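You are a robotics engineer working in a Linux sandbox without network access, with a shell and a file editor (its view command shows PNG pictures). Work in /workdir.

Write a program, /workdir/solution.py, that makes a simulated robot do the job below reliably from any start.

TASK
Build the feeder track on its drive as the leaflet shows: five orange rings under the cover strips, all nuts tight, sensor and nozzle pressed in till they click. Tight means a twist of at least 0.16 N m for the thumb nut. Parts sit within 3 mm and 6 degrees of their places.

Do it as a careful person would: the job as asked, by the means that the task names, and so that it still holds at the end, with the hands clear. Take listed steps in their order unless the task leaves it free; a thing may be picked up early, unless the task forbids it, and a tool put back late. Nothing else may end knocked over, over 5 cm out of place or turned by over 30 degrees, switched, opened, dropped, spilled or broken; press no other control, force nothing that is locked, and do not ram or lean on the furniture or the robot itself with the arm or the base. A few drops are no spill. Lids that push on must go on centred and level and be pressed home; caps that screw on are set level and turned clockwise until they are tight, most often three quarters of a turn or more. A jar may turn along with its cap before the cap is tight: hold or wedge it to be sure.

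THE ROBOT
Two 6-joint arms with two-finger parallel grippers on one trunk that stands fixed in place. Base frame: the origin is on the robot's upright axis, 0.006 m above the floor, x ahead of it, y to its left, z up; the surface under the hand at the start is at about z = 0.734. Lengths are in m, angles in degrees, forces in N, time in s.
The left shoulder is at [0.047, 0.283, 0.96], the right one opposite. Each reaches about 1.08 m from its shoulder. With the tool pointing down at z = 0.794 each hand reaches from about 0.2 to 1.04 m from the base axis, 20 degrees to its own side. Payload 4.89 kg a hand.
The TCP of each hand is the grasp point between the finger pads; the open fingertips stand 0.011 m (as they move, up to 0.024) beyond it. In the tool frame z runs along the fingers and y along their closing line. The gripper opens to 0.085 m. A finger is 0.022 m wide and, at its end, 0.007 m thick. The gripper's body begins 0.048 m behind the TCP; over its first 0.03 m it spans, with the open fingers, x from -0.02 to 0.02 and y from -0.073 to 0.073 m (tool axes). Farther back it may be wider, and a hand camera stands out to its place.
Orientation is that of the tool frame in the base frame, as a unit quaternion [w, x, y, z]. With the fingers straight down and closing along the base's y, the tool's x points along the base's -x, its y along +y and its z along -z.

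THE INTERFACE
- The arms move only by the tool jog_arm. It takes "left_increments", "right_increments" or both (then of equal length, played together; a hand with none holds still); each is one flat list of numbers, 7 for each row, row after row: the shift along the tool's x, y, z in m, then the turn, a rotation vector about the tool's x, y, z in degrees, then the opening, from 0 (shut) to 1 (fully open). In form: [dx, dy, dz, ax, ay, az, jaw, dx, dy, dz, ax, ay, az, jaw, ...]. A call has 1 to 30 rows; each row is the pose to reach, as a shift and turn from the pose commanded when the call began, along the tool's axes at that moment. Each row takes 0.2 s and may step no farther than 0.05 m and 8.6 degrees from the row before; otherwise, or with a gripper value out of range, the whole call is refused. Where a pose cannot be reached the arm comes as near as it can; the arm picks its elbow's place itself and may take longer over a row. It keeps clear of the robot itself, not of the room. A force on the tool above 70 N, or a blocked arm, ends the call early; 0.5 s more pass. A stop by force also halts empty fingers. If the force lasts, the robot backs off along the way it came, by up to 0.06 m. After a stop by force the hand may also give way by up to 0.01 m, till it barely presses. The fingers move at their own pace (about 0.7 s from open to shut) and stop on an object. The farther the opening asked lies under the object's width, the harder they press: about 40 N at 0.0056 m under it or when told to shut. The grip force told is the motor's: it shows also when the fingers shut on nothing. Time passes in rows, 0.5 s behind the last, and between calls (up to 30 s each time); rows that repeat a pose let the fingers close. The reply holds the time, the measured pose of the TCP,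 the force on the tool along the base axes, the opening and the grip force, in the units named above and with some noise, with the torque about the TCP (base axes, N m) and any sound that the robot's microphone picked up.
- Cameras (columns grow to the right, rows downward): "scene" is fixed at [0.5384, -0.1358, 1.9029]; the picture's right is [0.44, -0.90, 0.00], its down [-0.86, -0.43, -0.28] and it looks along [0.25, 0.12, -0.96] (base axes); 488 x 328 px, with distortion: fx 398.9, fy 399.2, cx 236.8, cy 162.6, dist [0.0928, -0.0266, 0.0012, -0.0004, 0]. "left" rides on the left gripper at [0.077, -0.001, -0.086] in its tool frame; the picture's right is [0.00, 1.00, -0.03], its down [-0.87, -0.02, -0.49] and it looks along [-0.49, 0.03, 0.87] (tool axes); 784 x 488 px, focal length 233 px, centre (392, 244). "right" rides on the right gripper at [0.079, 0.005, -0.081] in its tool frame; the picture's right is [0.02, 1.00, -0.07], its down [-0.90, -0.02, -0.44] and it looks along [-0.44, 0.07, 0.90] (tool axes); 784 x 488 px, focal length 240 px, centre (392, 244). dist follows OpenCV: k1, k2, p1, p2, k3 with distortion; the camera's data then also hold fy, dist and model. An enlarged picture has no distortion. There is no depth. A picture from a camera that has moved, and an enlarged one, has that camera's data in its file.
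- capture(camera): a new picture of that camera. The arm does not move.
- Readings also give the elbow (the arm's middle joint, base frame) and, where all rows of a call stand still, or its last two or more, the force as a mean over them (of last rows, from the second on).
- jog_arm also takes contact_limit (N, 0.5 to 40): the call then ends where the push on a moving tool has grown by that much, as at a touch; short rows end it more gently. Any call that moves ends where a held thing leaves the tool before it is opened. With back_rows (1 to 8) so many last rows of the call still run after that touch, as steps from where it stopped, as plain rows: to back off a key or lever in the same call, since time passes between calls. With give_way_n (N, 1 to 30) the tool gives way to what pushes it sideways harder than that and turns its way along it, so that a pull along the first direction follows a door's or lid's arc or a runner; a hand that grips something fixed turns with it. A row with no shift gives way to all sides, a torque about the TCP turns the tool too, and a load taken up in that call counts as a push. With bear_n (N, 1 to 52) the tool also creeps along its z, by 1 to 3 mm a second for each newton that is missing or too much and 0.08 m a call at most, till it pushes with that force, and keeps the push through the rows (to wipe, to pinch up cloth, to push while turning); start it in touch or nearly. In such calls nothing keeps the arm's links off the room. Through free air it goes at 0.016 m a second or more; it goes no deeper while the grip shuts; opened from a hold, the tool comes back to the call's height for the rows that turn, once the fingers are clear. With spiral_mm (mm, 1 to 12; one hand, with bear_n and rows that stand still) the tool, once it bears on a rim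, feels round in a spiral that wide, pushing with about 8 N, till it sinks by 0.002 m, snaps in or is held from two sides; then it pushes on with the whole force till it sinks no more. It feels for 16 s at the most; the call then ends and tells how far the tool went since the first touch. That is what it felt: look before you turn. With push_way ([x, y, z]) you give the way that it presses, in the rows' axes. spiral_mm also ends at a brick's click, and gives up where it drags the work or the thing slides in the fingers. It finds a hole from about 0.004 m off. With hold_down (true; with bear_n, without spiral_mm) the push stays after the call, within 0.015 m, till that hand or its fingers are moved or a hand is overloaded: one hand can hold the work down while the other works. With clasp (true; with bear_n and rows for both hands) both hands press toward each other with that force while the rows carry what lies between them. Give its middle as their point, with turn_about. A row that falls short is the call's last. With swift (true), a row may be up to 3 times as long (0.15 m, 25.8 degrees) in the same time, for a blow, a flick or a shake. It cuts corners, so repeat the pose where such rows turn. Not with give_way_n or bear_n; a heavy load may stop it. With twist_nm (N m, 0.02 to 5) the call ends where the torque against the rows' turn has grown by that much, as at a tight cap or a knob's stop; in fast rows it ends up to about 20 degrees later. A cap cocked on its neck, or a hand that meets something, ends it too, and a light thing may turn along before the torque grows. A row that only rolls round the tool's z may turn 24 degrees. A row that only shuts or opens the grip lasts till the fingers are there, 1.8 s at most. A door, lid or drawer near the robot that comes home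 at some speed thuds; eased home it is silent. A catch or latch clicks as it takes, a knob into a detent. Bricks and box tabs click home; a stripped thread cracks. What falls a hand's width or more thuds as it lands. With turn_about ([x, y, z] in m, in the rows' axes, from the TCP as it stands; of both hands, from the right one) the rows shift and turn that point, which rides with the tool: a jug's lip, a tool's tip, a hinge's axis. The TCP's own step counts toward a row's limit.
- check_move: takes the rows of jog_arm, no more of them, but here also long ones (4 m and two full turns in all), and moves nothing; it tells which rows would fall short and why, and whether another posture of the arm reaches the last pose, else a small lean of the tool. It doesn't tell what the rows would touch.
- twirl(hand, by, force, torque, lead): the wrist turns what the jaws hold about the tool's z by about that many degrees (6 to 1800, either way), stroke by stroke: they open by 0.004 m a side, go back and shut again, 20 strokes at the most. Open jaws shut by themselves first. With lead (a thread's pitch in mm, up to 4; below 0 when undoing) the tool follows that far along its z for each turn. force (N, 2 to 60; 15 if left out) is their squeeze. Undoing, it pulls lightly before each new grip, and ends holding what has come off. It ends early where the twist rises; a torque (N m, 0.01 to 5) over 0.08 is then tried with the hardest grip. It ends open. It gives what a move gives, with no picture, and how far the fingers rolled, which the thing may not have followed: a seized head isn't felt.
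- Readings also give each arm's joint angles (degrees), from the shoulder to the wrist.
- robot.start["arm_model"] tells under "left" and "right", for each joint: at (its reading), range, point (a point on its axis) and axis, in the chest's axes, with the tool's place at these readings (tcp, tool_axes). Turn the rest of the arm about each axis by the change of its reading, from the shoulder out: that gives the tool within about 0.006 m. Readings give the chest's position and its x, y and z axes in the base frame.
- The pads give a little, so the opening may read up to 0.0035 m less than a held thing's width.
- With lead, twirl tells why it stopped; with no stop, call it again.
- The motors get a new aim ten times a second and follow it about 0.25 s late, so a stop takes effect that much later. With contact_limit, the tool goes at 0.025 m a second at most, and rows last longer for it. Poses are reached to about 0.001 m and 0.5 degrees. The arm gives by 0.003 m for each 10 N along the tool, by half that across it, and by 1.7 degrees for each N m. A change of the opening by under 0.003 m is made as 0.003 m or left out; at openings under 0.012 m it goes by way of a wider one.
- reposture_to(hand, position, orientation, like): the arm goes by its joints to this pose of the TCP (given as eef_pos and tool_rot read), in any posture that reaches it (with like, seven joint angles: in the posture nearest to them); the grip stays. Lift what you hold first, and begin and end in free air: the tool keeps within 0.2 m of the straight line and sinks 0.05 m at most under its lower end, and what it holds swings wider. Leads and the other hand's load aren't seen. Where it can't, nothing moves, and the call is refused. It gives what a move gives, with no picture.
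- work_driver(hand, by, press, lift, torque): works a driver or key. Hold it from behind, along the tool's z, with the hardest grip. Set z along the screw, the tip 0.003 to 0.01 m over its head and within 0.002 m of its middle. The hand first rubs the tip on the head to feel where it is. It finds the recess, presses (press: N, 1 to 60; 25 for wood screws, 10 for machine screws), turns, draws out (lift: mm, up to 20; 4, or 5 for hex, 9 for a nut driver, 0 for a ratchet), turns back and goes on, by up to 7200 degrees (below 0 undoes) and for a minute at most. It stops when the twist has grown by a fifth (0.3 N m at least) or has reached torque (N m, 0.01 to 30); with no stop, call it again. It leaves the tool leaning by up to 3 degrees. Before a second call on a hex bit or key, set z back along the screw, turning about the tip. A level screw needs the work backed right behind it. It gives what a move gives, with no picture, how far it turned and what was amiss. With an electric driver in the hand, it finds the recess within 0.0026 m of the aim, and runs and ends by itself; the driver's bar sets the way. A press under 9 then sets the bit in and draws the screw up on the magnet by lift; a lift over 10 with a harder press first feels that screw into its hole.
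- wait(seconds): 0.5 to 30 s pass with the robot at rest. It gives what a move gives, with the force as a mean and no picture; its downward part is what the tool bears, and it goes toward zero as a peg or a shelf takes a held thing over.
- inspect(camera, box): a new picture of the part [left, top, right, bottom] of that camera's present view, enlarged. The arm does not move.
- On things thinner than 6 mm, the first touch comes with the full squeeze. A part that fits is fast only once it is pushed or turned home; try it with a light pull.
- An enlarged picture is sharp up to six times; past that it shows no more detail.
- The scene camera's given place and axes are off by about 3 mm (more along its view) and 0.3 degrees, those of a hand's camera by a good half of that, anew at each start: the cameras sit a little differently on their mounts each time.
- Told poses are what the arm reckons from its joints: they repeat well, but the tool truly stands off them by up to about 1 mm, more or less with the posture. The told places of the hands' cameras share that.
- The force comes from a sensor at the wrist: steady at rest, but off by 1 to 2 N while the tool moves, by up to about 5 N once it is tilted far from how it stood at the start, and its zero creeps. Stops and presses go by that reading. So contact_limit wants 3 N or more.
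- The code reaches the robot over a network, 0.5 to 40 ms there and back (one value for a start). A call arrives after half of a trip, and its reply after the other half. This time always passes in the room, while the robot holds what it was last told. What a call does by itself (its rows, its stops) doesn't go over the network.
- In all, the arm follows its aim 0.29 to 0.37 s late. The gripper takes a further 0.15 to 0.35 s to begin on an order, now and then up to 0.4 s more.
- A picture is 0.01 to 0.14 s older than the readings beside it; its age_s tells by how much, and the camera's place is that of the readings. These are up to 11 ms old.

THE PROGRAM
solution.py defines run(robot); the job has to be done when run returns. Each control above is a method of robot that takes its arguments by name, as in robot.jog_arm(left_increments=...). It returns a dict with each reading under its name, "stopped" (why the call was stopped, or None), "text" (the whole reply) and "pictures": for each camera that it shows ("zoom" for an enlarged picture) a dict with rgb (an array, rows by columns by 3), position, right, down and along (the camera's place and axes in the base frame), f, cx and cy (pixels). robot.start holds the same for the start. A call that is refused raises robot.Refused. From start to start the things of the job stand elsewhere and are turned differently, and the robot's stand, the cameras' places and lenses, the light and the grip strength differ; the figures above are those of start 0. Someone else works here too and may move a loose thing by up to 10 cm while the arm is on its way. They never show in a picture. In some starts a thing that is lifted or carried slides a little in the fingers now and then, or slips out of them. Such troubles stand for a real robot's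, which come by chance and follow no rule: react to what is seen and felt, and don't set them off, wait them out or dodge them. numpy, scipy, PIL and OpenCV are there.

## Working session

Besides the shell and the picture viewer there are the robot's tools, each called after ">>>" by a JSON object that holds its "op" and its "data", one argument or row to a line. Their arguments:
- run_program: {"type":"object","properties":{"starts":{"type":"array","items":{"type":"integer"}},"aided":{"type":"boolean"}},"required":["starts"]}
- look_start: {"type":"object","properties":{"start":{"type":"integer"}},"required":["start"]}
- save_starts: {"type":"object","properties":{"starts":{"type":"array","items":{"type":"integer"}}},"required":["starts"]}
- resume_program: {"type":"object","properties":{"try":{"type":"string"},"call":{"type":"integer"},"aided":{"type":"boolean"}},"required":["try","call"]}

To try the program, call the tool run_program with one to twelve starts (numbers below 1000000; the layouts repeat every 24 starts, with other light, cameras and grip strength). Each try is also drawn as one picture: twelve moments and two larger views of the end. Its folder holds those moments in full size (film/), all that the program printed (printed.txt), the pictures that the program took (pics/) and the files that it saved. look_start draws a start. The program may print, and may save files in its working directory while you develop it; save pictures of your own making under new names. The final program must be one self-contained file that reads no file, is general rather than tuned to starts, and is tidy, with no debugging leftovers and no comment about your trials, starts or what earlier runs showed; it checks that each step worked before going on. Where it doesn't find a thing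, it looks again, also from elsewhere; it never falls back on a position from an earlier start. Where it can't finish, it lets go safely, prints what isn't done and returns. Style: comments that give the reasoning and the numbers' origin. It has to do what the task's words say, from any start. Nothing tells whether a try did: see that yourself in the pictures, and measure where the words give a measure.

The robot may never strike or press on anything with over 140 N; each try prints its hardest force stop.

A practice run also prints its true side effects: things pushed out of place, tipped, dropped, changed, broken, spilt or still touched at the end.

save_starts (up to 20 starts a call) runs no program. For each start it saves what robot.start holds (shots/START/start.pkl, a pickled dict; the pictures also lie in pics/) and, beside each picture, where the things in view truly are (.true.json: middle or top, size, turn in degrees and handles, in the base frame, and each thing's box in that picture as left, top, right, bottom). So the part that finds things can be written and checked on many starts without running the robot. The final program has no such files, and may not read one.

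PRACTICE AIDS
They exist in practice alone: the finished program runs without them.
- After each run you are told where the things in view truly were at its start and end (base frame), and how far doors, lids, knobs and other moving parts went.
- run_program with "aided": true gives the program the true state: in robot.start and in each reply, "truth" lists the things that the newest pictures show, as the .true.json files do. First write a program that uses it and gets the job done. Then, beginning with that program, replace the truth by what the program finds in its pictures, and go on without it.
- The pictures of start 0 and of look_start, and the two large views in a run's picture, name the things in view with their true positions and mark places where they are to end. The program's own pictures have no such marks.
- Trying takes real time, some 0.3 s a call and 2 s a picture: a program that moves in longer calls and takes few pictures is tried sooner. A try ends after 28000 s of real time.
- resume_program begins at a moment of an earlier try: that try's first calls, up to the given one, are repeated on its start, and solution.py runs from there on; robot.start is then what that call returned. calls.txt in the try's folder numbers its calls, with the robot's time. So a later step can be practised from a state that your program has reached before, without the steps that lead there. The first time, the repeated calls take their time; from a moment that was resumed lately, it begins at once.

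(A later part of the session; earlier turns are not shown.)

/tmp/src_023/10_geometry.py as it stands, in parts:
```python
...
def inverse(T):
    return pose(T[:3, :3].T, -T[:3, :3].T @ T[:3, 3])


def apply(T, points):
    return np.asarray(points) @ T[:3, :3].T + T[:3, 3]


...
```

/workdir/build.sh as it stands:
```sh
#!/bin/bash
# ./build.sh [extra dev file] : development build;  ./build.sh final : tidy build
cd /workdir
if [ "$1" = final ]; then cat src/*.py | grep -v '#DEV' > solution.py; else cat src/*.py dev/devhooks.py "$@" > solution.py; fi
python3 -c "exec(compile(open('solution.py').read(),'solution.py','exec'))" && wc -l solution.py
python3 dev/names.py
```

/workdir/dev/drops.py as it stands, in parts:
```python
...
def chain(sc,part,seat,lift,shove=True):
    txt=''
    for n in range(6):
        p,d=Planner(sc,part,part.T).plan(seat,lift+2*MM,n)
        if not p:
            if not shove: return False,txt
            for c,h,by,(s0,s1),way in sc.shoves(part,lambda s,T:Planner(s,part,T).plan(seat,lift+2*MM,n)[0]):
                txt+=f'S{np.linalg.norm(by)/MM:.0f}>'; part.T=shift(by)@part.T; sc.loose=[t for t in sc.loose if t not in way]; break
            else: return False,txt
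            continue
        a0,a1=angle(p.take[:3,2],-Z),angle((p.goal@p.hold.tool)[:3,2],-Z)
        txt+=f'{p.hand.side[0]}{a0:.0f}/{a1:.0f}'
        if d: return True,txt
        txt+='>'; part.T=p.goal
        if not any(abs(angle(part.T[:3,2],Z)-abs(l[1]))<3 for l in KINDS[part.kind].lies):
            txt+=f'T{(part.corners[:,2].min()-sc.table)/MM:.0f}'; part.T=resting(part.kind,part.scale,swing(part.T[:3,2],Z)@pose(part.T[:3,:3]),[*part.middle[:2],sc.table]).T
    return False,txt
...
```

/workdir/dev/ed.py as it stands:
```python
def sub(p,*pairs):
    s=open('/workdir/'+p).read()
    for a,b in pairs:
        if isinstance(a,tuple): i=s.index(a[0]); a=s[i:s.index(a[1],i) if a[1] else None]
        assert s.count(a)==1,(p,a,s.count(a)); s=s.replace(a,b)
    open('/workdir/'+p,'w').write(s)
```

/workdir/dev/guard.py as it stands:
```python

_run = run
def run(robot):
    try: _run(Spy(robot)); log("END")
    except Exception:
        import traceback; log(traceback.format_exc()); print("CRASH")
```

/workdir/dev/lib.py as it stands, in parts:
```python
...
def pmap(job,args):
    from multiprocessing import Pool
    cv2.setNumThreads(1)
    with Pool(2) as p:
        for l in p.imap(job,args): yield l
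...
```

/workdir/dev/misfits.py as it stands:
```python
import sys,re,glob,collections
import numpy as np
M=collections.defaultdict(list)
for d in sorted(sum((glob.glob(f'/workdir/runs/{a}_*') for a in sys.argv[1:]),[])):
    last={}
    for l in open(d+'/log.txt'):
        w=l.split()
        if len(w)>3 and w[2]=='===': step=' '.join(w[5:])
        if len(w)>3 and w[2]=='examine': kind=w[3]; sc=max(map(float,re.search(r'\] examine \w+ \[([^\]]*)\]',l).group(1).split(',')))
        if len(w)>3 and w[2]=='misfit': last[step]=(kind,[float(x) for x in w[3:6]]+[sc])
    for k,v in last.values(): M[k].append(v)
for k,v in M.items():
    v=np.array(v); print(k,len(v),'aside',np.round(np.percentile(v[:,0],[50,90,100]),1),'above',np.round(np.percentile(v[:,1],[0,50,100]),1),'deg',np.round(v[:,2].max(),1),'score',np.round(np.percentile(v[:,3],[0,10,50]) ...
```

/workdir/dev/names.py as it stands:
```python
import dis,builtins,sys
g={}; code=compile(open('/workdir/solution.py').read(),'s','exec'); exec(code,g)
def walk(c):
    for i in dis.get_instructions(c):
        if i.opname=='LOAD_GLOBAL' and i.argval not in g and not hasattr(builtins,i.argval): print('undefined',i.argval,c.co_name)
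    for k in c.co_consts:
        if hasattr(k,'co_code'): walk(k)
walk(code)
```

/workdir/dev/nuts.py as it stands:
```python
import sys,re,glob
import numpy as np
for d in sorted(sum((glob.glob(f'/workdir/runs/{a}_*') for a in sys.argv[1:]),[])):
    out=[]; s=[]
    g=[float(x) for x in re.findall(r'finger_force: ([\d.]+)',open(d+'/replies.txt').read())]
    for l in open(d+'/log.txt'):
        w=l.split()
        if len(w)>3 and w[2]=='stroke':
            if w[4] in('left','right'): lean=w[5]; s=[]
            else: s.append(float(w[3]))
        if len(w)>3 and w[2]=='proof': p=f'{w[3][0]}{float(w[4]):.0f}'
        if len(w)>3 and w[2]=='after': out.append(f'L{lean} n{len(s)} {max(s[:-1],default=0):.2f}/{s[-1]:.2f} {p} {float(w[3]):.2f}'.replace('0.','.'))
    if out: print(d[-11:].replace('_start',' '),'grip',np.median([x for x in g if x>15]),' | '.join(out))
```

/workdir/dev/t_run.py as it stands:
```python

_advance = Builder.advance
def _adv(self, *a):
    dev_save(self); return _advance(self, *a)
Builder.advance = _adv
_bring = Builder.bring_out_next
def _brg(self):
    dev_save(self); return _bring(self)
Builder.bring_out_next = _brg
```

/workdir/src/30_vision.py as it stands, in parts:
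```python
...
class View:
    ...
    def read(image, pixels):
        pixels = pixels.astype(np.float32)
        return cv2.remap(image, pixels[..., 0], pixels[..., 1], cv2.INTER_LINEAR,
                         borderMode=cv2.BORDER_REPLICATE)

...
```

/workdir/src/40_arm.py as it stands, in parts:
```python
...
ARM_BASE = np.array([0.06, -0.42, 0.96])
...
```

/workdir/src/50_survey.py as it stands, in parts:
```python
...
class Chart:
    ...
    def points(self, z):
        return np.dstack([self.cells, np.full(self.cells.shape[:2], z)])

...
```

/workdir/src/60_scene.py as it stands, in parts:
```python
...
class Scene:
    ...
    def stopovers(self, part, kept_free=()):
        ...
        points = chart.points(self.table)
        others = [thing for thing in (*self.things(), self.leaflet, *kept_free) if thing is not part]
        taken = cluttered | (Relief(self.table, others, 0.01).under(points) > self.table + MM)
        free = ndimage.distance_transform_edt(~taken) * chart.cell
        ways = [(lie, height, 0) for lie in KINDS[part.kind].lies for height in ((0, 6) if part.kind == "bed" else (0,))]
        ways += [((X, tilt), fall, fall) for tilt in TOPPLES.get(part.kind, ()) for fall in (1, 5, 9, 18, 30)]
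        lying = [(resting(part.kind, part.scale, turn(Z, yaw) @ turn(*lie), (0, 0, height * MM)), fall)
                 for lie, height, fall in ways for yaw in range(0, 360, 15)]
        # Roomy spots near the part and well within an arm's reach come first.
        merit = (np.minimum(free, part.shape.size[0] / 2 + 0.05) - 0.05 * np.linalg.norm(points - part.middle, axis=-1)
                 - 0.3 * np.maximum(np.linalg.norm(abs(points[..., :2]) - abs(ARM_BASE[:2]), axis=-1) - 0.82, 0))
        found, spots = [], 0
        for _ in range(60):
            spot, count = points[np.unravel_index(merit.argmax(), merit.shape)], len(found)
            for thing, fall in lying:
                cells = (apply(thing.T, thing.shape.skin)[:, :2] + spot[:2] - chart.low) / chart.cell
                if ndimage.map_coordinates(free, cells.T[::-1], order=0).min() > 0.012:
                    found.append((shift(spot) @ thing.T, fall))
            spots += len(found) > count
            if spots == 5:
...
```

```bash
cd /workdir && sed -i 's/for c,h,by,(s0,s1),way in/for c,by,(h,s0,s1),way in/' dev/plans.py dev/drops.py && python3 - <<'EOF'
exec(open('/workdir/dev/ed.py').read())
sub('src/60_scene.py',
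(("        # Roomy spots near the part","        found, spots = [], 0"),'''        # Roomy spots near the part, well within an arm's reach and not behind the drive come first.
        x, y, _ = np.moveaxis(apply(inverse(self.drive.T), points), -1, 0)
        reach = np.linalg.norm(abs(points[..., :2]) - abs(ARM_BASE[:2]), axis=-1)
        merit = (np.minimum(free, part.shape.size[0] / 2 + 0.05) - 0.05 * np.linalg.norm(points - part.middle, axis=-1)
                 - 0.3 * np.maximum(reach - 0.82, 0) - 0.025 * ((abs(x) < 0.17) & (y > 0)))
'''))
EOF
python3 dev/plans.py $(seq 24 35) > /tmp/after.txt; python3 - <<'EOF'
for a,b in zip(open('/tmp/before.txt'),open('/tmp/after.txt')):
    A,B=a.split(),b.split(); print(A[0],[x for x in A if x not in B],[x for x in B if x not in A])
EOF
cat > /tmp/t.py <<'EOF'
import sys; sys.argv[1:]=['0']
exec(open('/workdir/dev/behind.py').read())
for r in pmap(job,[(31,9,0),(24,16,1),(26,16,0),(29,16,1),(35,16,1)]): print(r)
EOF
python3 /tmp/t.py; for s in 12 17 18; do dev/lg 036_start$s 0 2000 | grep -B3 TROUBLE | cut -c1-150; done
```

```text
24: ['17s'] ['20s']
25: ['14s'] ['16s']
26: ['14s'] ['17s']
27: ['22s'] ['29s']
28: ['16s'] ['18s']
29: ['sen:r23/21>r49/45', '20s'] ['sen:r20/1>r49/45', '23s']
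30: ['45s'] ['51s']
31: ['sen:r20/1>r49/45', '19s'] ['sen:r12/6>r49/45', '23s']
32: ['sen:l11/11>l49/45', '27s'] ['sen:l>l49/45', '30s']
33: ['15s'] ['17s']
34: ['29s'] ['31s']
35: ['noz:r15/12>r53/40', '19s'] ['noz:r5/2>r53/40', '21s']
(True, (31, 9, 0), 'air X39 [-54.  78.]', 'S20>r43/20', 11)
(False, (24, 16, 1), 'nozzle X93 [24. 62.]', '', 25)
(True, (26, 16, 0), 'nozzle X93 [37. 88.]', 'r20/2>l53/40', 8)
(True, (29, 16, 1), 'nozzle X93 [-47.  66.]', 'l7/7>l53/40', 8)
(True, (35, 16, 1), 'nozzle X93 [-41.  85.]', 'S70>l20/17>r53/40', 23)
346  plan right True 0.0008 0.0 0.0029
348  hover 0.7556
351  gripped 0.0003 0.0 0.0028 [0.6 0.4 0.3] [-0.22 -0.07 -0.19][-0.25 0.04 0.04]
351  TROUBLE the fingers did not get hold of the part
--
381  examine strip [0, 0.3894, 0.3507] [-9.3 17.3 0.4] tilt 1.5
389  found strip [1.06]
389  look_for strip 1.0607 [0.7147 -0.1805 0.7541] from [0.7011 -0.2143 0.7441]
389  TROUBLE the part was not where it had been
422  track 0.8854 [-0.16 0.03 0.28][0. 0. 0.09]
423  ARRIVAL [0.0029, 0.6623]
424  load SLID 0.654 0.3793 [1.47 -0.14 3.26] [1. 21.4 -0.8]
425  TROUBLE something is in the hand's way
--
462  hover 0.8597
468  gripped 0.0009 0.0027 0.0027 [0.9 0. -0.2] [-0.04 0.72 0.59][0.15 0.06 0.13]
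470  DROP stopped in row 6 (right hand): the held thing left the tool; the commanded pose is now the measured one [0.7624 0.0148 0.8203]
470  TROUBLE a part slipped out of the fingers
--
501  ARRIVAL [0.0027, 0.5139]
502  hover 0.9027
505  gripped 0.0047 0.034 0.0272 [1.7 0.7 -1.3] [0.65 -0.05 -4.65][0.04 0.19 0.25]
505  TROUBLE the fingers did not get hold of the part
621  hover 0.805
624  gripped 0.0006 0.0208 0.0206 [-0.3 -0.2 0.2] [0.47 -0.26 -0.26][-0.12 -0.01 -0.18]
625  DROP stopped in row 6 (right hand): the held thing left the tool; the commanded pose is now the measured one [1.0566 -0.248 0.7732]
625  TROUBLE a part slipped out of the fingers
--
639  examine nut [0.8357] [-0.4 -0.1 -0.3] tilt 89.3
639  plan right False 74.2622 27.9909 19.0
642  hover 0.0001
642  TROUBLE the part has been moved
--
730  found nut []
730  found nut []
730  look_for nut 0.8725 [1.104 -0.2089 0.7559] from [1.0456 -0.2363 0.7441]
730  TROUBLE the part was not where it had been
--
739  hover 0.7608
742  gripped 0.0004 0.0208 0.0206 [0.3 0.6 -0.2] [0.26 -0.09 -0.31][0.02 -0.22 -0.29]
744  DROP stopped in row 9 (right hand): the held thing left the tool; the commanded pose is now the measured one [0.9857 -0.106 0.8344]
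744  TROUBLE a part slipped out of the fingers
```

```bash
cd /workdir && dev/lg 036_start12 352 368 | cut -c1-150; dev/rp 036_start12 350 352 | cut -c1-220; echo; dev/lg 036_start17 496 520 | cut -c1-150; dev/rp 036_start17 503 505 | cut -c1-220; echo;  dev/lg 036_start18 642 660 | cut -c1-150; dev/lg 036_start18 710 738 | cut -c1-150; python3 dev/nuts.py 036;  python3 dev/misfits.py 036
```

```text
352  === step 10 cover strip 1
356  examine strip [0.9082] [-0.4 -0.4 -1.7] tilt 0.9
356  plan right True 0.0009 0.0 0.0029
358  hover 0.8833
361  gripped 0.0003 0.0029 0.0028 [-0.2 0.8 0.5] [0.23 -0.12 0.17][0.01 0.16 -0.07]
366  track 0.8599 [0.1 0.34 0.06][-0. 0. 0.57]
368  load 0.7036 0.7036 [-0.08 0.05 0.3 ] [-0.2 -0.1 -0.1]
350 {'contact_limit': 4} | 644.0; right: [0.6971,-0.2086,0.7739]; q: [-0.001,-0.319,0.948,0.002]; F: [0.3,0.4,0.4]; M: [-0.04,-0.01,0.01]; w: 0.0125; g: 0.0
351 {} | 645.5; right: [0.6971,-0.2086,0.7739]; q: [-0.001,-0.319,0.948,0.002]; F: [0.6,0.4,0.3]; M: [-0.03,0.03,0.01]; w: 0.0; g: 31.8
352 {} | 647.4; right: [0.6972,-0.2085,0.8079]; q: [-0.001,-0.319,0.948,0.002]; F: [0.1,0.5,0.0]; M: [-0.05,-0.04,0.01]; w: 0.0; g: 32.1

499  examine strip [0.454, 0.8594] [12.3 -1.8 -9.5] tilt 132.6
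499  plan right False 134.2806 13.0 53.0
500  ARRIVAL [0.0021, 0.3624]
501  ARRIVAL [0.0027, 0.5139]
502  hover 0.9027
505  gripped 0.0047 0.034 0.0272 [1.7 0.7 -1.3] [0.65 -0.05 -4.65][0.04 0.19 0.25]
505  TROUBLE the fingers did not get hold of the part
506  === step 11 cover strip 2
510  examine strip [0.8242] [-1.4 0.1 -0.1] tilt 133.8
510  plan right False 138.1236 30.0 23.0
512  hover 0.697
515  gripped 0.0002 0.0032 0.0029 [2.6 0.6 2.2] [-0.19 0.95 -1.38][0.08 0.04 -0.11]
517  nudge 13.0821 [0.7756, 0.8194, 0.4217] ['', '', ''] 119.8324
518  load 0.8058 0.8058 [-0.07 0.05 0.12] [0.8 0. -0. ]
520  put down 0.0013 [724.05 -169.48 758.36][56.74 43.53 65.77]
503 {'contact_limit': 6} | 925.9; right: [0.7593,-0.1792,0.7994]; q: [-0.114,0.128,0.985,0.014]; F: [1.6,0.8,-0.6]; M: [-0.12,0.18,0.04]; w: 0.034; g: 0.1
504 {'contact_limit': 4} | 928.1; right: [0.7603,-0.1791,0.7821]; q: [-0.114,0.128,0.985,0.014]; F: [2.0,0.8,-0.6]; M: [-0.15,0.21,0.04]; w: 0.034; g: 0.0; stopped in row 8: changed by as much as was asked
505 {'contact_limit': 4} | 929.4; right: [0.7596,-0.1789,0.782]; q: [-0.114,0.128,0.985,0.014]; F: [1.7,0.7,-1.3]; M: [-0.1,0.21,0.02]; w: 0.034; g: 0.0; stopped in row 4: changed by as much as was asked

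642  hover 0.0001
642  TROUBLE the part has been moved
643  === step 14 thumb nut 3
647  examine nut [0.8608] [0.3 -0.1 -0.4] tilt 1.3
647  plan right True 0.0005 0.0 0.0019
649  hover 0.7772
652  gripped 0.0005 0.0208 0.0206 [0. -0.7 0.4] [0.05 -0.27 0.39][0. 0.16 -0.18]
657  track 0.7809 [-0.07 0.31 1.41][0. 0. -0.04]
659  load 0.7678 0.7678 [-0.01 0.02 -0.21] [0.2 -0.7 0. ]
715  examine nut [0.872] [0.9 -0.7 0.6] tilt 1.5
715  misfit 0.7851 0.2759 0.0
715  === step 15 thumb nut 4
721  examine nut [0, 0, 0] [0.2 -2.4 -8.6] tilt 0.1
730  found nut [0.87]
730  found nut []
730  found nut []
730  look_for nut 0.8725 [1.104 -0.2089 0.7559] from [1.0456 -0.2363 0.7441]
730  TROUBLE the part was not where it had been
731  === step 15 thumb nut 4
736  examine nut [0.8375] [-0.8 0.5 0.6] tilt 90.4
736  plan right True 58.4233 50.0 39.9985
036 12 grip 39.7 L0 n9 .05/.23 T1 .18 | L0 n9 .04/.23 T1 .24 | L0 n9 .04/.22 T1 .21 | L0 n9 .04/.23 T1 .11
036 13 grip 42.7 L0 n7 .04/.22 T1 .21 | L0 n7 .03/.29 T1 .22 | L0 n7 .04/.28 T1 .23 | L0 n7 .05/.26 T0 .20
036 14 grip 41.7 L0 n8 .03/.22 T1 .16 | L0 n8 .05/.21 T1 .16 | L0 n8 .03/.21 T1 .19 | L0 n8 .04/.23 T1 .16
036 15 grip 35.7 L0 n6 .03/.23 T1 .19 | L0 n6 .06/.20 T0 .20 | L0 n6 .04/.16 T1 .22 | L0 n6 .03/.22 T1 .22
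036 17 grip 43.7 L0 n7 .05/.25 T0 .16 | L0 n7 .03/.26 T0 .23 | L0 n7 .04/.24 T12 .18 | L0 n7 .03/.24 T0 .27
036 18 grip 43.7 L8 n16 .05/.26 T1 .16 | L0 n8 .03/.28 T8 .19 | L0 n8 .04/.22 T3 .17 | L0 n8 .04/.23 T1 .20
036 19 grip 35.8 L0 n7 .05/.19 T1 .19 | L0 n7 .06/.23 T1 .19 | L0 n7 .04/.23 T1 .19
bed 7 aside [0.6 0.7 0.7] above [0.  0.3 0.7] deg 0.2 score [0.85 0.85 0.88]
rail 14 aside [0.5 0.8 0.9] above [-0.5 -0.1  0.2] deg 0.4 score [0.87 0.88 0.89]
stop 7 aside [0.5 0.7 0.8] above [-0.2  0.1  0.8] deg 0.8 score [0.87 0.88 0.9 ]
ring 42 aside [0.5 1.2 1.8] above [-0.2  0.2  1.1] deg 0.0 score [0.86 0.9  0.92]
strip 14 aside [0.5 0.7 1. ] above [-0.8  0.   0.8] deg 0.5 score [0.83 0.85 0.88]
nut 27 aside [0.4 0.9 1.4] above [-0.7  0.2  1.4] deg 0.0 score [0.81 0.82 0.85]
nozzle 5 aside [0.4 1.  1.2] above [-0.9 -0.1  0.1] deg 0.0 score [0.84 0.84 0.87]
sensor 5 aside [0.2 0.9 1.2] above [-0.3  0.2  0.2] deg 0.0 score [0.65 0.68 0.74]
```

```bash
cd /workdir && ./build.sh dev/t_run.py dev/guard.py; df -h /workdir | tail -1; du -sh runs
```

```text
2410 solution.py
/dev/vda        252G  8.5G   73G  11% /
6.2G	runs
```

>>> {"op": "run_program", "data": {
  "starts": [38,40,43,20,21,22,23,33]
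}}

```text
start 38: the program ran to its end; ended at 603 s after 335 calls; force stops 0; side effects: none; picture: runs/037_start38/film.png
truly, at the start (base frame, m): track bed middle [0.924, 0.063, 0.765], turned 98.0 degrees; guide rail middle [0.835, 0.115, 0.765], turned 86.0 degrees; cover strip middle [0.93, -0.08, 0.754], turned -7.0 degrees; guide rail middle [0.778, 0.098, 0.765], turned -96.0 degrees; cover strip middle [0.687, -0.142, 0.759], turned -8.0 degrees; stop block middle [0.904, -0.543, 0.76], turned 110.0 degrees; air block middle [0.678, -0.355, 0.76], turned 59.0 degrees; trial ring middle [0.774, -0.373, 0.763], turned -124.0 degrees; trial ring middle [0.755, -0.42, 0.763], turned 49.0 degrees; trial ring middle [0.735, -0.464, 0.763], turned 70.0 degrees; trial ring middle [0.721, -0.51, 0.763], turned 48.0 degrees; trial ring middle [0.704, -0.559, 0.763], turned 53.0 degrees; queue sensor middle [0.675, -0.278, 0.754], turned -132.0 degrees; blast nozzle middle [0.816, -0.316, 0.761], turned 172.0 degrees; thumb nut middle [0.695, -0.688, 0.754], turned -179.0 degrees; thumb nut middle [0.652, -0.453, 0.754], turned -69.0 degrees
truly, at the end (base frame, m): track bed middle [0.798, -0.207, 0.827], turned 79.0 degrees; guide rail middle [0.775, -0.203, 0.835], turned 79.0 degrees; cover strip middle [0.93, -0.08, 0.754], turned -7.0 degrees; guide rail middle [0.82, -0.212, 0.835], turned -101.0 degrees; cover strip middle [0.687, -0.142, 0.759], turned -8.0 degrees; stop block middle [0.781, -0.299, 0.838], turned 79.0 degrees; air block middle [0.678, -0.355, 0.76], turned 59.0 degrees; trial ring middle [0.774, -0.373, 0.763], turned -124.0 degrees; trial ring middle [0.755, -0.42, 0.763], turned 49.0 degrees; trial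 ring middle [0.735, -0.464, 0.763], turned 70.0 degrees; trial ring middle [0.786, -0.272, 0.834], turned 42.0 degrees; trial ring middle [0.704, -0.559, 0.763], turned 53.0 degrees; queue sensor middle [0.675, -0.278, 0.754], turned -132.0 degrees; blast nozzle middle [0.696, -0.057, 0.753], turned 0.0 degrees; thumb nut middle [0.695, -0.688, 0.754], turned -179.0 degrees; thumb nut middle [0.652, -0.453, 0.754], turned -69.0 degrees
rail 2: a part slipped out of the fingers
ring 2: no hand can get at the ring
ring 2: no hand can get at the ring
ring 2: no hand can get at the ring
ring 2: no hand can get at the ring
ring 2: no hand can get at the ring
ring 2: no hand can get at the ring
ring 2: no hand can get at the ring
ring 2: no hand can get at the ring
Given up, as too many tries have failed. Not done: ring 2, ring 3, ring 4, ring 5, air block, cover strip 1, cover strip 2, thumb nut 1, thumb nut 2, thumb nut 3, thumb nut 4, nozzle, sensor

start 40: the program ran to its end; ended at 1563 s after 786 calls; force stops 0; side effects: none; picture: runs/037_start40/film.png
truly, at the start (base frame, m): track bed middle [0.989, -0.156, 0.758], turned 56.0 degrees; guide rail middle [0.943, -0.129, 0.759], turned 55.0 degrees; cover strip middle [0.749, -0.141, 0.754], turned -1.0 degrees; guide rail middle [0.904, -0.109, 0.759], turned 58.0 degrees; cover strip middle [0.645, -0.373, 0.75], turned 65.0 degrees; stop block middle [0.874, -0.472, 0.756], turned -147.0 degrees; air block middle [0.788, -0.703, 0.756], turned -34.0 degrees; trial ring middle [0.591, -0.565, 0.759], turned 66.0 degrees; trial ring middle [0.574, -0.608, 0.759], turned 47.0 degrees; trial ring middle [0.548, -0.657, 0.759], turned 66.0 degrees; trial ring middle [0.535, -0.701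, 0.759], turned 72.0 degrees; trial ring middle [0.508, -0.744, 0.759], turned -117.0 degrees; queue sensor middle [0.805, -0.507, 0.749], turned -131.0 degrees; blast nozzle middle [0.578, -0.812, 0.749], turned 61.0 degrees; thumb nut middle [0.497, -0.647, 0.75], turned -50.0 degrees; thumb nut middle [0.687, -0.844, 0.75], turned -119.0 degrees
truly, at the end (base frame, m): track bed middle [0.756, -0.397, 0.819], turned 58.0 degrees; guide rail middle [0.737, -0.385, 0.827], turned 58.0 degrees; cover strip middle [0.739, -0.387, 0.84], turned -122.0 degrees; guide rail middle [0.775, -0.409, 0.827], turned 58.0 degrees; cover strip middle [0.773, -0.408, 0.84], turned 59.0 degrees; stop block middle [0.71, -0.473, 0.83], turned -122.0 degrees; air block middle [0.803, -0.321, 0.83], turned 58.0 degrees; trial ring middle [0.723, -0.451, 0.826], turned 34.0 degrees; trial ring middle [0.74, -0.424, 0.826], turned -104.0 degrees; trial ring middle [0.756, -0.397, 0.826], turned -86.0 degrees; trial ring middle [0.772, -0.37, 0.826], turned -70.0 degrees; queue sensor middle [0.71, -0.473, 0.851], turned 168.0 degrees; blast nozzle middle [0.803, -0.321, 0.849], turned 179.0 degrees; thumb nut middle [0.712, -0.426, 0.842], turned -5.0 degrees; thumb nut middle [0.762, -0.346, 0.842], turned 10.0 degrees; thumb nut middle [0.749, -0.449, 0.842], turned 18.0 degrees
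thumb nut 2: the part was not where it had been
The feeder track is built.

start 43: the program ran to its end; ended at 1788 s after 822 calls; force stops 0; side effects: none; picture: runs/037_start43/film.png
truly, at the start (base frame, m): track bed middle [0.962, 0.33, 0.764], turned 82.0 degrees; guide rail middle [0.876, 0.285, 0.765], turned 87.0 degrees; cover strip middle [0.797, 0.187, 0.766], turned -93.0 degrees; guide rail middle [0.827, 0.298, 0.765], turned 97.0 degrees; cover strip middle [0.649, 0.336, 0.755], turned -100.0 degrees; stop block middle [0.791, 0.069, 0.761], turned 169.0 degrees; air block middle [0.63, -0.229, 0.761], turned -2.0 degrees; trial ring middle [0.852, -0.183, 0.763], turned 96.0 degrees; trial ring middle [0.854, -0.24, 0.763], turned 91.0 degrees; trial ring middle [0.855, -0.288, 0.763], turned -19.0 degrees; trial ring middle [0.855, -0.335, 0.763], turned 161.0 degrees; trial ring middle [0.855, -0.395, 0.763], turned 93.0 degrees; queue sensor middle [0.86, -0.48, 0.754], turned 170.0 degrees; blast nozzle middle [0.74, -0.259, 0.753], turned 80.0 degrees; thumb nut middle [0.989, -0.023, 0.754], turned -164.0 degrees; thumb nut middle [0.75, -0.197, 0.754], turned 114.0 degrees
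truly, at the end (base frame, m): track bed middle [0.846, 0.001, 0.829], turned -90.0 degrees; guide rail middle [0.869, 0.001, 0.838], turned 90.0 degrees; cover strip middle [0.867, 0.001, 0.852], turned 90.0 degrees; guide rail middle [0.822, 0.001, 0.838], turned -90.0 degrees; cover strip middle [0.825, 0.001, 0.852], turned -89.0 degrees; stop block middle [0.847, -0.095, 0.84], turned -90.0 degrees; air block middle [0.845, 0.097, 0.84], turned 90.0 degrees; trial ring middle [0.846, -0.067, 0.837], turned 92.0 degrees; trial ring middle [0.846, -0.033, 0.837], turned 91.0 degrees; trial ring middle [0.845, 0.002, 0.837], turned -17.0 degrees; trial ring middle [0.845, 0.036, 0.837], turned 16.0 degrees; trial ring middle [0.845, 0.07, 0.837], turned 90.0 degrees; queue sensor middle [0.847, -0.095, 0.864], turned 160.0 degrees; blast nozzle middle [0.845, 0.097, 0.861], turned 150.0 degrees; thumb nut middle [0.87, -0.05, 0.854], turned -151.0 degrees; thumb nut middle [0.823, 0.052, 0.854], turned 132.0 degrees
The feeder track is built.

start 20: the program ran to its end; ended at 1655 s after 780 calls; force stops 0; side effects: none; picture: runs/037_start20/film.png
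truly, at the start (base frame, m): track bed middle [0.882, 0.242, 0.763], turned 105.0 degrees; guide rail middle [0.801, 0.231, 0.764], turned 109.0 degrees; cover strip middle [0.652, -0.005, 0.754], turned 157.0 degrees; guide rail middle [0.763, 0.233, 0.764], turned 109.0 degrees; cover strip middle [0.814, 0.074, 0.754], turned 1.0 degrees; stop block middle [0.929, -0.069, 0.761], turned -67.0 degrees; air block middle [0.817, -0.558, 0.761], turned 15.0 degrees; trial ring middle [0.781, -0.332, 0.763], turned 103.0 degrees; trial ring middle [0.743, -0.363, 0.763], turned 7.0 degrees; trial ring middle [0.714, -0.401, 0.763], turned -63.0 degrees; trial ring middle [0.676, -0.443, 0.763], turned 115.0 degrees; trial ring middle [0.639, -0.479, 0.763], turned -148.0 degrees; queue sensor middle [0.842, -0.362, 0.753], turned 145.0 degrees; blast nozzle middle [0.934, -0.18, 0.753], turned -143.0 degrees; thumb nut middle [0.649, -0.153, 0.754], turned 63.0 degrees; thumb nut middle [0.713, -0.171, 0.754], turned -74.0 degrees
truly, at the end (base frame, m): track bed middle [0.812, -0.077, 0.83], turned 91.0 degrees; guide rail middle [0.836, -0.076, 0.839], turned 91.0 degrees; cover strip middle [0.791, -0.077, 0.853], turned -89.0 degrees; guide rail middle [0.788, -0.077, 0.839], turned -89.0 degrees; cover strip middle [0.834, -0.076, 0.853], turned 91.0 degrees; stop block middle [0.815, -0.174, 0.841], turned 91.0 degrees; air block middle [0.81, 0.02, 0.841], turned 91.0 degrees; trial ring middle [0.814, -0.146, 0.838], turned -48.0 degrees; trial ring middle [0.812, -0.111, 0.838], turned 10.0 degrees; trial ring middle [0.812, -0.077, 0.838], turned -60.0 degrees; trial ring middle [0.812, -0.043, 0.838], turned 118.0 degrees; trial ring middle [0.81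, -0.008, 0.838], turned -147.0 degrees; queue sensor middle [0.815, -0.174, 0.865], turned 41.0 degrees; blast nozzle middle [0.81, 0.02, 0.863], turned -19.0 degrees; thumb nut middle [0.835, -0.025, 0.855], turned -169.0 degrees; thumb nut middle [0.837, -0.128, 0.855], turned -164.0 degrees
The feeder track is built.

start 21: the program ran to its end; ended at 1697 s after 799 calls; force stops 0; side effects: none; picture: runs/037_start21/film.png
truly, at the start (base frame, m): track bed middle [0.903, 0.279, 0.757], turned 104.0 degrees; guide rail middle [0.816, 0.27, 0.758], turned 88.0 degrees; cover strip middle [0.741, 0.079, 0.752], turned -48.0 degrees; guide rail middle [0.754, 0.304, 0.758], turned 89.0 degrees; cover strip middle [0.649, 0.343, 0.754], turned 177.0 degrees; stop block middle [0.966, -0.103, 0.754], turned -52.0 degrees; air block middle [0.767, -0.259, 0.754], turned 108.0 degrees; trial ring middle [0.833, -0.251, 0.756], turned 92.0 degrees; trial ring middle [0.852, -0.294, 0.756], turned 170.0 degrees; trial ring middle [0.85, -0.342, 0.756], turned -157.0 degrees; trial ring middle [0.854, -0.402, 0.756], turned 101.0 degrees; trial ring middle [0.861, -0.448, 0.756], turned -119.0 degrees; queue sensor middle [0.756, -0.182, 0.747], turned 45.0 degrees; blast nozzle middle [0.753, -0.308, 0.747], turned -110.0 degrees; thumb nut middle [0.942, -0.486, 0.747], turned 58.0 degrees; thumb nut middle [1.047, -0.409, 0.747], turned -26.0 degrees
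truly, at the end (base frame, m): track bed middle [0.843, -0.004, 0.823], turned -86.0 degrees; guide rail middle [0.866, -0.002, 0.832], turned 94.0 degrees; cover strip middle [0.865, -0.003, 0.846], turned 94.0 degrees; guide rail middle [0.819, -0.006, 0.832], turned -86.0 degrees; cover strip middle [0.822, -0.006, 0.846], turned -86.0 degrees; stop block middle [0.85, -0.101, 0.835], turned -86.0 degrees; air block middle [0.836, 0.092, 0.835], turned 94.0 degrees; trial ring middle [0.847, -0.072, 0.831], turned 93.0 degrees; trial ring middle [0.845, -0.039, 0.831], turned 172.0 degrees; trial ring middle [0.842, -0.004, 0.831], turned -156.0 degrees; trial ring middle [0.841, 0.03, 0.831], turned 103.0 degrees; trial ring middle [0.838, 0.063, 0.831], turned 25.0 degrees; queue sensor middle [0.85, -0.101, 0.858], turned 144.0 degrees; blast nozzle middle [0.836, 0.092, 0.856], turned 144.0 degrees; thumb nut middle [0.816, 0.046, 0.848], turned -114.0 degrees; thumb nut middle [0.823, -0.057, 0.848], turned -94.0 degrees
The feeder track is built.

start 22: the program ran to its end; ended at 771 s after 423 calls; force stops 0; side effects: none; picture: runs/037_start22/film.png
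truly, at the start (base frame, m): track bed middle [0.925, 0.183, 0.749], turned 90.0 degrees; guide rail middle [0.842, 0.186, 0.749], turned 99.0 degrees; cover strip middle [0.651, 0.212, 0.739], turned -70.0 degrees; guide rail middle [0.799, 0.21, 0.749], turned -73.0 degrees; cover strip middle [0.725, -0.031, 0.739], turned -111.0 degrees; stop block middle [0.785, -0.266, 0.745], turned 96.0 degrees; air block middle [0.932, -0.183, 0.745], turned 167.0 degrees; trial ring middle [0.793, -0.306, 0.749], turned 87.0 degrees; trial ring middle [0.794, -0.361, 0.749], turned 75.0 degrees; trial ring middle [0.798, -0.409, 0.749], turned -102.0 degrees; trial ring middle [0.803, -0.452, 0.749], turned 75.0 degrees; trial ring middle [0.808, -0.504, 0.749], turned 91.0 degrees; queue sensor middle [0.682, -0.527, 0.738], turned -100.0 degrees; blast nozzle middle [0.686, -0.49, 0.738], turned -85.0 degrees; thumb nut middle [0.69, -0.272, 0.739], turned -2.0 degrees; thumb nut middle [0.681, -0.438, 0.739], turned 165.0 degrees
truly, at the end (base frame, m): track bed middle [0.829, -0.108, 0.807], turned 86.0 degrees; guide rail middle [0.851, -0.109, 0.815], turned 86.0 degrees; cover strip middle [0.651, 0.212, 0.739], turned -70.0 degrees; guide rail middle [0.808, -0.106, 0.815], turned 86.0 degrees; cover strip middle [0.849, -0.109, 0.827], turned 86.0 degrees; stop block middle [0.823, -0.195, 0.817], turned -94.0 degrees; air block middle [0.835, -0.021, 0.817], turned -93.0 degrees; trial ring middle [0.825, -0.17, 0.814], turned 87.0 degrees; trial ring middle [0.827, -0.138, 0.814], turned 72.0 degrees; trial ring middle [0.829, -0.107, 0.814], turned -105.0 degrees; trial ring middle [0.832, -0.076, 0.814], turned 73.0 degrees; trial ring middle [0.834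, -0.046, 0.814], turned 86.0 degrees; queue sensor middle [0.682, -0.527, 0.738], turned -100.0 degrees; blast nozzle middle [0.686, -0.49, 0.738], turned -85.0 degrees; thumb nut middle [0.69, -0.272, 0.739], turned -2.0 degrees; thumb nut middle [0.681, -0.438, 0.739], turned 165.0 degrees
cover strip 2: no hand can get at the part
cover strip 2: no hand can get at the part
cover strip 2: no hand can get at the part
cover strip 2: no hand can get at the part
cover strip 2: no hand can get at the part
cover strip 2: no hand can get at the part
cover strip 2: no hand can get at the part
cover strip 2: no hand can get at the part
Given up, as too many tries have failed. Not done: cover strip 2, thumb nut 1, thumb nut 2, thumb nut 3, thumb nut 4, nozzle, sensor

start 23: the program ran to its end; ended at 152 s after 59 calls; force stops 0; side effects: none; picture: runs/037_start23/film.png
truly, at the start (base frame, m): track bed middle [1.031, 0.167, 0.756], turned 72.0 degrees; guide rail middle [0.962, 0.192, 0.757], turned 71.0 degrees; cover strip middle [0.822, 0.164, 0.756], turned 73.0 degrees; guide rail middle [0.895, 0.213, 0.757], turned 76.0 degrees; cover strip middle [0.734, 0.195, 0.748], turned -88.0 degrees; stop block middle [0.721, -0.209, 0.754], turned -119.0 degrees; air block middle [0.542, -0.403, 0.754], turned -72.0 degrees; trial ring middle [0.729, -0.273, 0.757], turned 41.0 degrees; trial ring middle [0.724, -0.325, 0.757], turned 80.0 degrees; trial ring middle [0.718, -0.377, 0.757], turned 158.0 degrees; trial ring middle [0.703, -0.425, 0.757], turned 85.0 degrees; trial ring middle [0.698, -0.48, 0.757], turned -23.0 degrees; queue sensor middle [0.89, -0.234, 0.747], turned 167.0 degrees; blast nozzle middle [0.935, -0.378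, 0.746], turned -117.0 degrees; thumb nut middle [0.658, -0.115, 0.747], turned -4.0 degrees; thumb nut middle [0.867, -0.596, 0.747], turned 67.0 degrees
truly, at the end (base frame, m): track bed middle [1.031, 0.167, 0.756], turned 72.0 degrees; guide rail middle [0.962, 0.192, 0.757], turned 71.0 degrees; cover strip middle [0.822, 0.164, 0.756], turned 73.0 degrees; guide rail middle [0.895, 0.213, 0.757], turned 76.0 degrees; cover strip middle [0.734, 0.195, 0.748], turned -88.0 degrees; stop block middle [0.721, -0.209, 0.754], turned -119.0 degrees; air block middle [0.542, -0.403, 0.754], turned -72.0 degrees; trial ring middle [0.729, -0.273, 0.757], turned 41.0 degrees; trial ring middle [0.724, -0.325, 0.757], turned 80.0 degrees; trial ring middle [0.718, -0.377, 0.757], turned 158.0 degrees; trial ring middle [0.703, -0.425, 0.757], turned 85.0 degrees; trial ring middle [0.698, -0.48, 0.757], turned -23.0 degrees; queue sensor middle [0.89, -0.234, 0.747], turned 167.0 degrees; blast nozzle middle [0.935, -0.378, 0.746], turned -117.0 degrees; thumb nut middle [0.658, -0.115, 0.747], turned -4.0 degrees; thumb nut middle [0.867, -0.596, 0.747], turned 67.0 degrees
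Given up, as the drive is nowhere to be seen. Not done: bed, rail 1, rail 2, stop block, ring 1, ring 2, ring 3, ring 4, ring 5, air block, cover strip 1, cover strip 2, thumb nut 1, thumb nut 2, thumb nut 3, thumb nut 4, nozzle, sensor

start 33: the program ran to its end; ended at 1826 s after 843 calls; force stops 0; side effects: none; picture: runs/037_start33/film.png
truly, at the start (base frame, m): track bed middle [0.902, 0.236, 0.754], turned 66.0 degrees; guide rail middle [0.832, 0.234, 0.754], turned 71.0 degrees; cover strip middle [0.718, 0.071, 0.745], turned 5.0 degrees; guide rail middle [0.784, 0.241, 0.754], turned -98.0 degrees; cover strip middle [0.743, 0.264, 0.759], turned -108.0 degrees; stop block middle [0.746, -0.468, 0.751], turned 138.0 degrees; air block middle [0.629, -0.2, 0.751], turned 18.0 degrees; trial ring middle [0.845, -0.256, 0.752], turned 80.0 degrees; trial ring middle [0.836, -0.304, 0.752], turned 80.0 degrees; trial ring middle [0.837, -0.353, 0.752], turned 94.0 degrees; trial ring middle [0.819, -0.4, 0.752], turned 80.0 degrees; trial ring middle [0.802, -0.447, 0.752], turned 87.0 degrees; queue sensor middle [0.678, -0.169, 0.744], turned -175.0 degrees; blast nozzle middle [0.71, -0.382, 0.744], turned -65.0 degrees; thumb nut middle [0.961, 0.003, 0.744], turned 158.0 degrees; thumb nut middle [0.968, -0.11, 0.744], turned 38.0 degrees
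truly, at the end (base frame, m): track bed middle [0.85, -0.028, 0.821], turned -96.0 degrees; guide rail middle [0.874, -0.031, 0.83], turned -96.0 degrees; cover strip middle [0.872, -0.031, 0.844], turned 84.0 degrees; guide rail middle [0.825, -0.026, 0.83], turned 84.0 degrees; cover strip middle [0.828, -0.026, 0.844], turned -97.0 degrees; stop block middle [0.839, -0.126, 0.833], turned -96.0 degrees; air block middle [0.86, 0.07, 0.833], turned 84.0 degrees; trial ring middle [0.842, -0.098, 0.829], turned 78.0 degrees; trial ring middle [0.846, -0.064, 0.829], turned 77.0 degrees; trial ring middle [0.85, -0.029, 0.829], turned 82.0 degrees; trial ring middle [0.853, 0.005, 0.829], turned 76.0 degrees; trial ring middle [0.857, 0.041, 0.829], turned -177.0 degrees; queue sensor middle [0.839, -0.126, 0.857], turned 23.0 degrees; blast nozzle middle [0.86, 0.07, 0.855], turned 63.0 degrees; thumb nut middle [0.819, -0.078, 0.847], turned 180.0 degrees; thumb nut middle [0.868, -0.083, 0.847], turned 83.0 degrees
The feeder track is built.
```

```bash
cd /workdir && wc -l src/*.py && ls runs | tail -20 && for s in 38 22 23; do echo "=== $s"; wc -l runs/037_start$s/log.txt; ls runs/037_start$s | grep -v '^d0' | head -50; done
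```

```text
    98 src/10_geometry.py
   113 src/20_shapes.py
    95 src/25_parts.py
   301 src/30_vision.py
    50 src/35_relief.py
   269 src/40_arm.py
   297 src/50_survey.py
   250 src/60_scene.py
   230 src/70_grips.py
   262 src/80_handler.py
   351 src/85_builder.py
  2316 total
032_start54
033_start54
034_start58
035_start58
036_start12
036_start13
036_start14
036_start15
036_start16
036_start17
036_start18
036_start19
037_start20
037_start21
037_start22
037_start23
037_start33
037_start38
037_start40
037_start43
=== 38
143 runs/037_start38/log.txt
calls.txt
film
film.png
log.txt
map.png
map_0158.png
map_0219.png
map_0255.png
map_0292.png
pics
printed.txt
replies.txt
solution.py
state_0063.pkl
state_0078.pkl
state_0107.pkl
state_0112.pkl
state_0133.pkl
state_0137.pkl
state_0158.pkl
state_0180.pkl
state_0184.pkl
state_0207.pkl
state_0211.pkl
state_0243.pkl
state_0247.pkl
state_0298.pkl
state_0303.pkl
state_0308.pkl
state_0313.pkl
state_0318.pkl
state_0323.pkl
state_0328.pkl
views.pkl
views_0158.pkl
views_0219.pkl
views_0255.pkl
views_0292.pkl
=== 22
196 runs/037_start22/log.txt
calls.txt
film
film.png
log.txt
map.png
pics
printed.txt
replies.txt
solution.py
state_0065.pkl
state_0092.pkl
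state_0096.pkl
state_0118.pkl
state_0122.pkl
state_0144.pkl
state_0148.pkl
state_0174.pkl
state_0178.pkl
state_0200.pkl
state_0204.pkl
state_0226.pkl
state_0230.pkl
state_0252.pkl
state_0256.pkl
state_0278.pkl
state_0282.pkl
state_0306.pkl
state_0310.pkl
state_0332.pkl
state_0336.pkl
state_0340.pkl
state_0344.pkl
state_0348.pkl
state_0352.pkl
state_0356.pkl
state_0377.pkl
state_0381.pkl
state_0386.pkl
state_0391.pkl
state_0396.pkl
state_0401.pkl
state_0406.pkl
state_0411.pkl
state_0416.pkl
views.pkl
=== 23
10 runs/037_start23/log.txt
calls.txt
film
film.png
log.txt
pics
printed.txt
replies.txt
solution.py
```

```bash
cd /workdir && cat runs/037_start23/log.txt | cut -c1-250 | head -60; echo; cat runs/037_start23/printed.txt | tail -20 | cut -c1-250
```

```text
[8 12s] ARRIVAL [0.003, 0.3624]
[16 25s] ARRIVAL [0.0021, 0.304]
[17 29s] drive at first 0.88 0.9995 [ 0.8173 -0.0935  0.8169]
[24 48s] drive 0.37 1.0786 [ 0.8102 -0.1045  0.7671]
[33 74s] drive at first 0.88 1.0027 [ 0.8178 -0.0931  0.8168]
[40 92s] drive 0.33 1.062 [ 0.8267 -0.0889  0.7692]
[49 116s] drive at first 0.86 0.998 [ 0.8178 -0.093   0.8173]
[54 127s] ARRIVAL [0.0023, 0.2807]
[56 147s] drive 0.38 1.0488 [ 0.8256 -0.0869  0.7711]
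[59 152s] END

Given up, as the drive is nowhere to be seen. Not done: bed, rail 1, rail 2, stop block, ring 1, ring 2, ring 3, ring 4, ring 5, air block, cover strip 1, cover strip 2, thumb nut 1, thumb nut 2, thumb nut 3, thumb nut 4, nozzle, sensor
```

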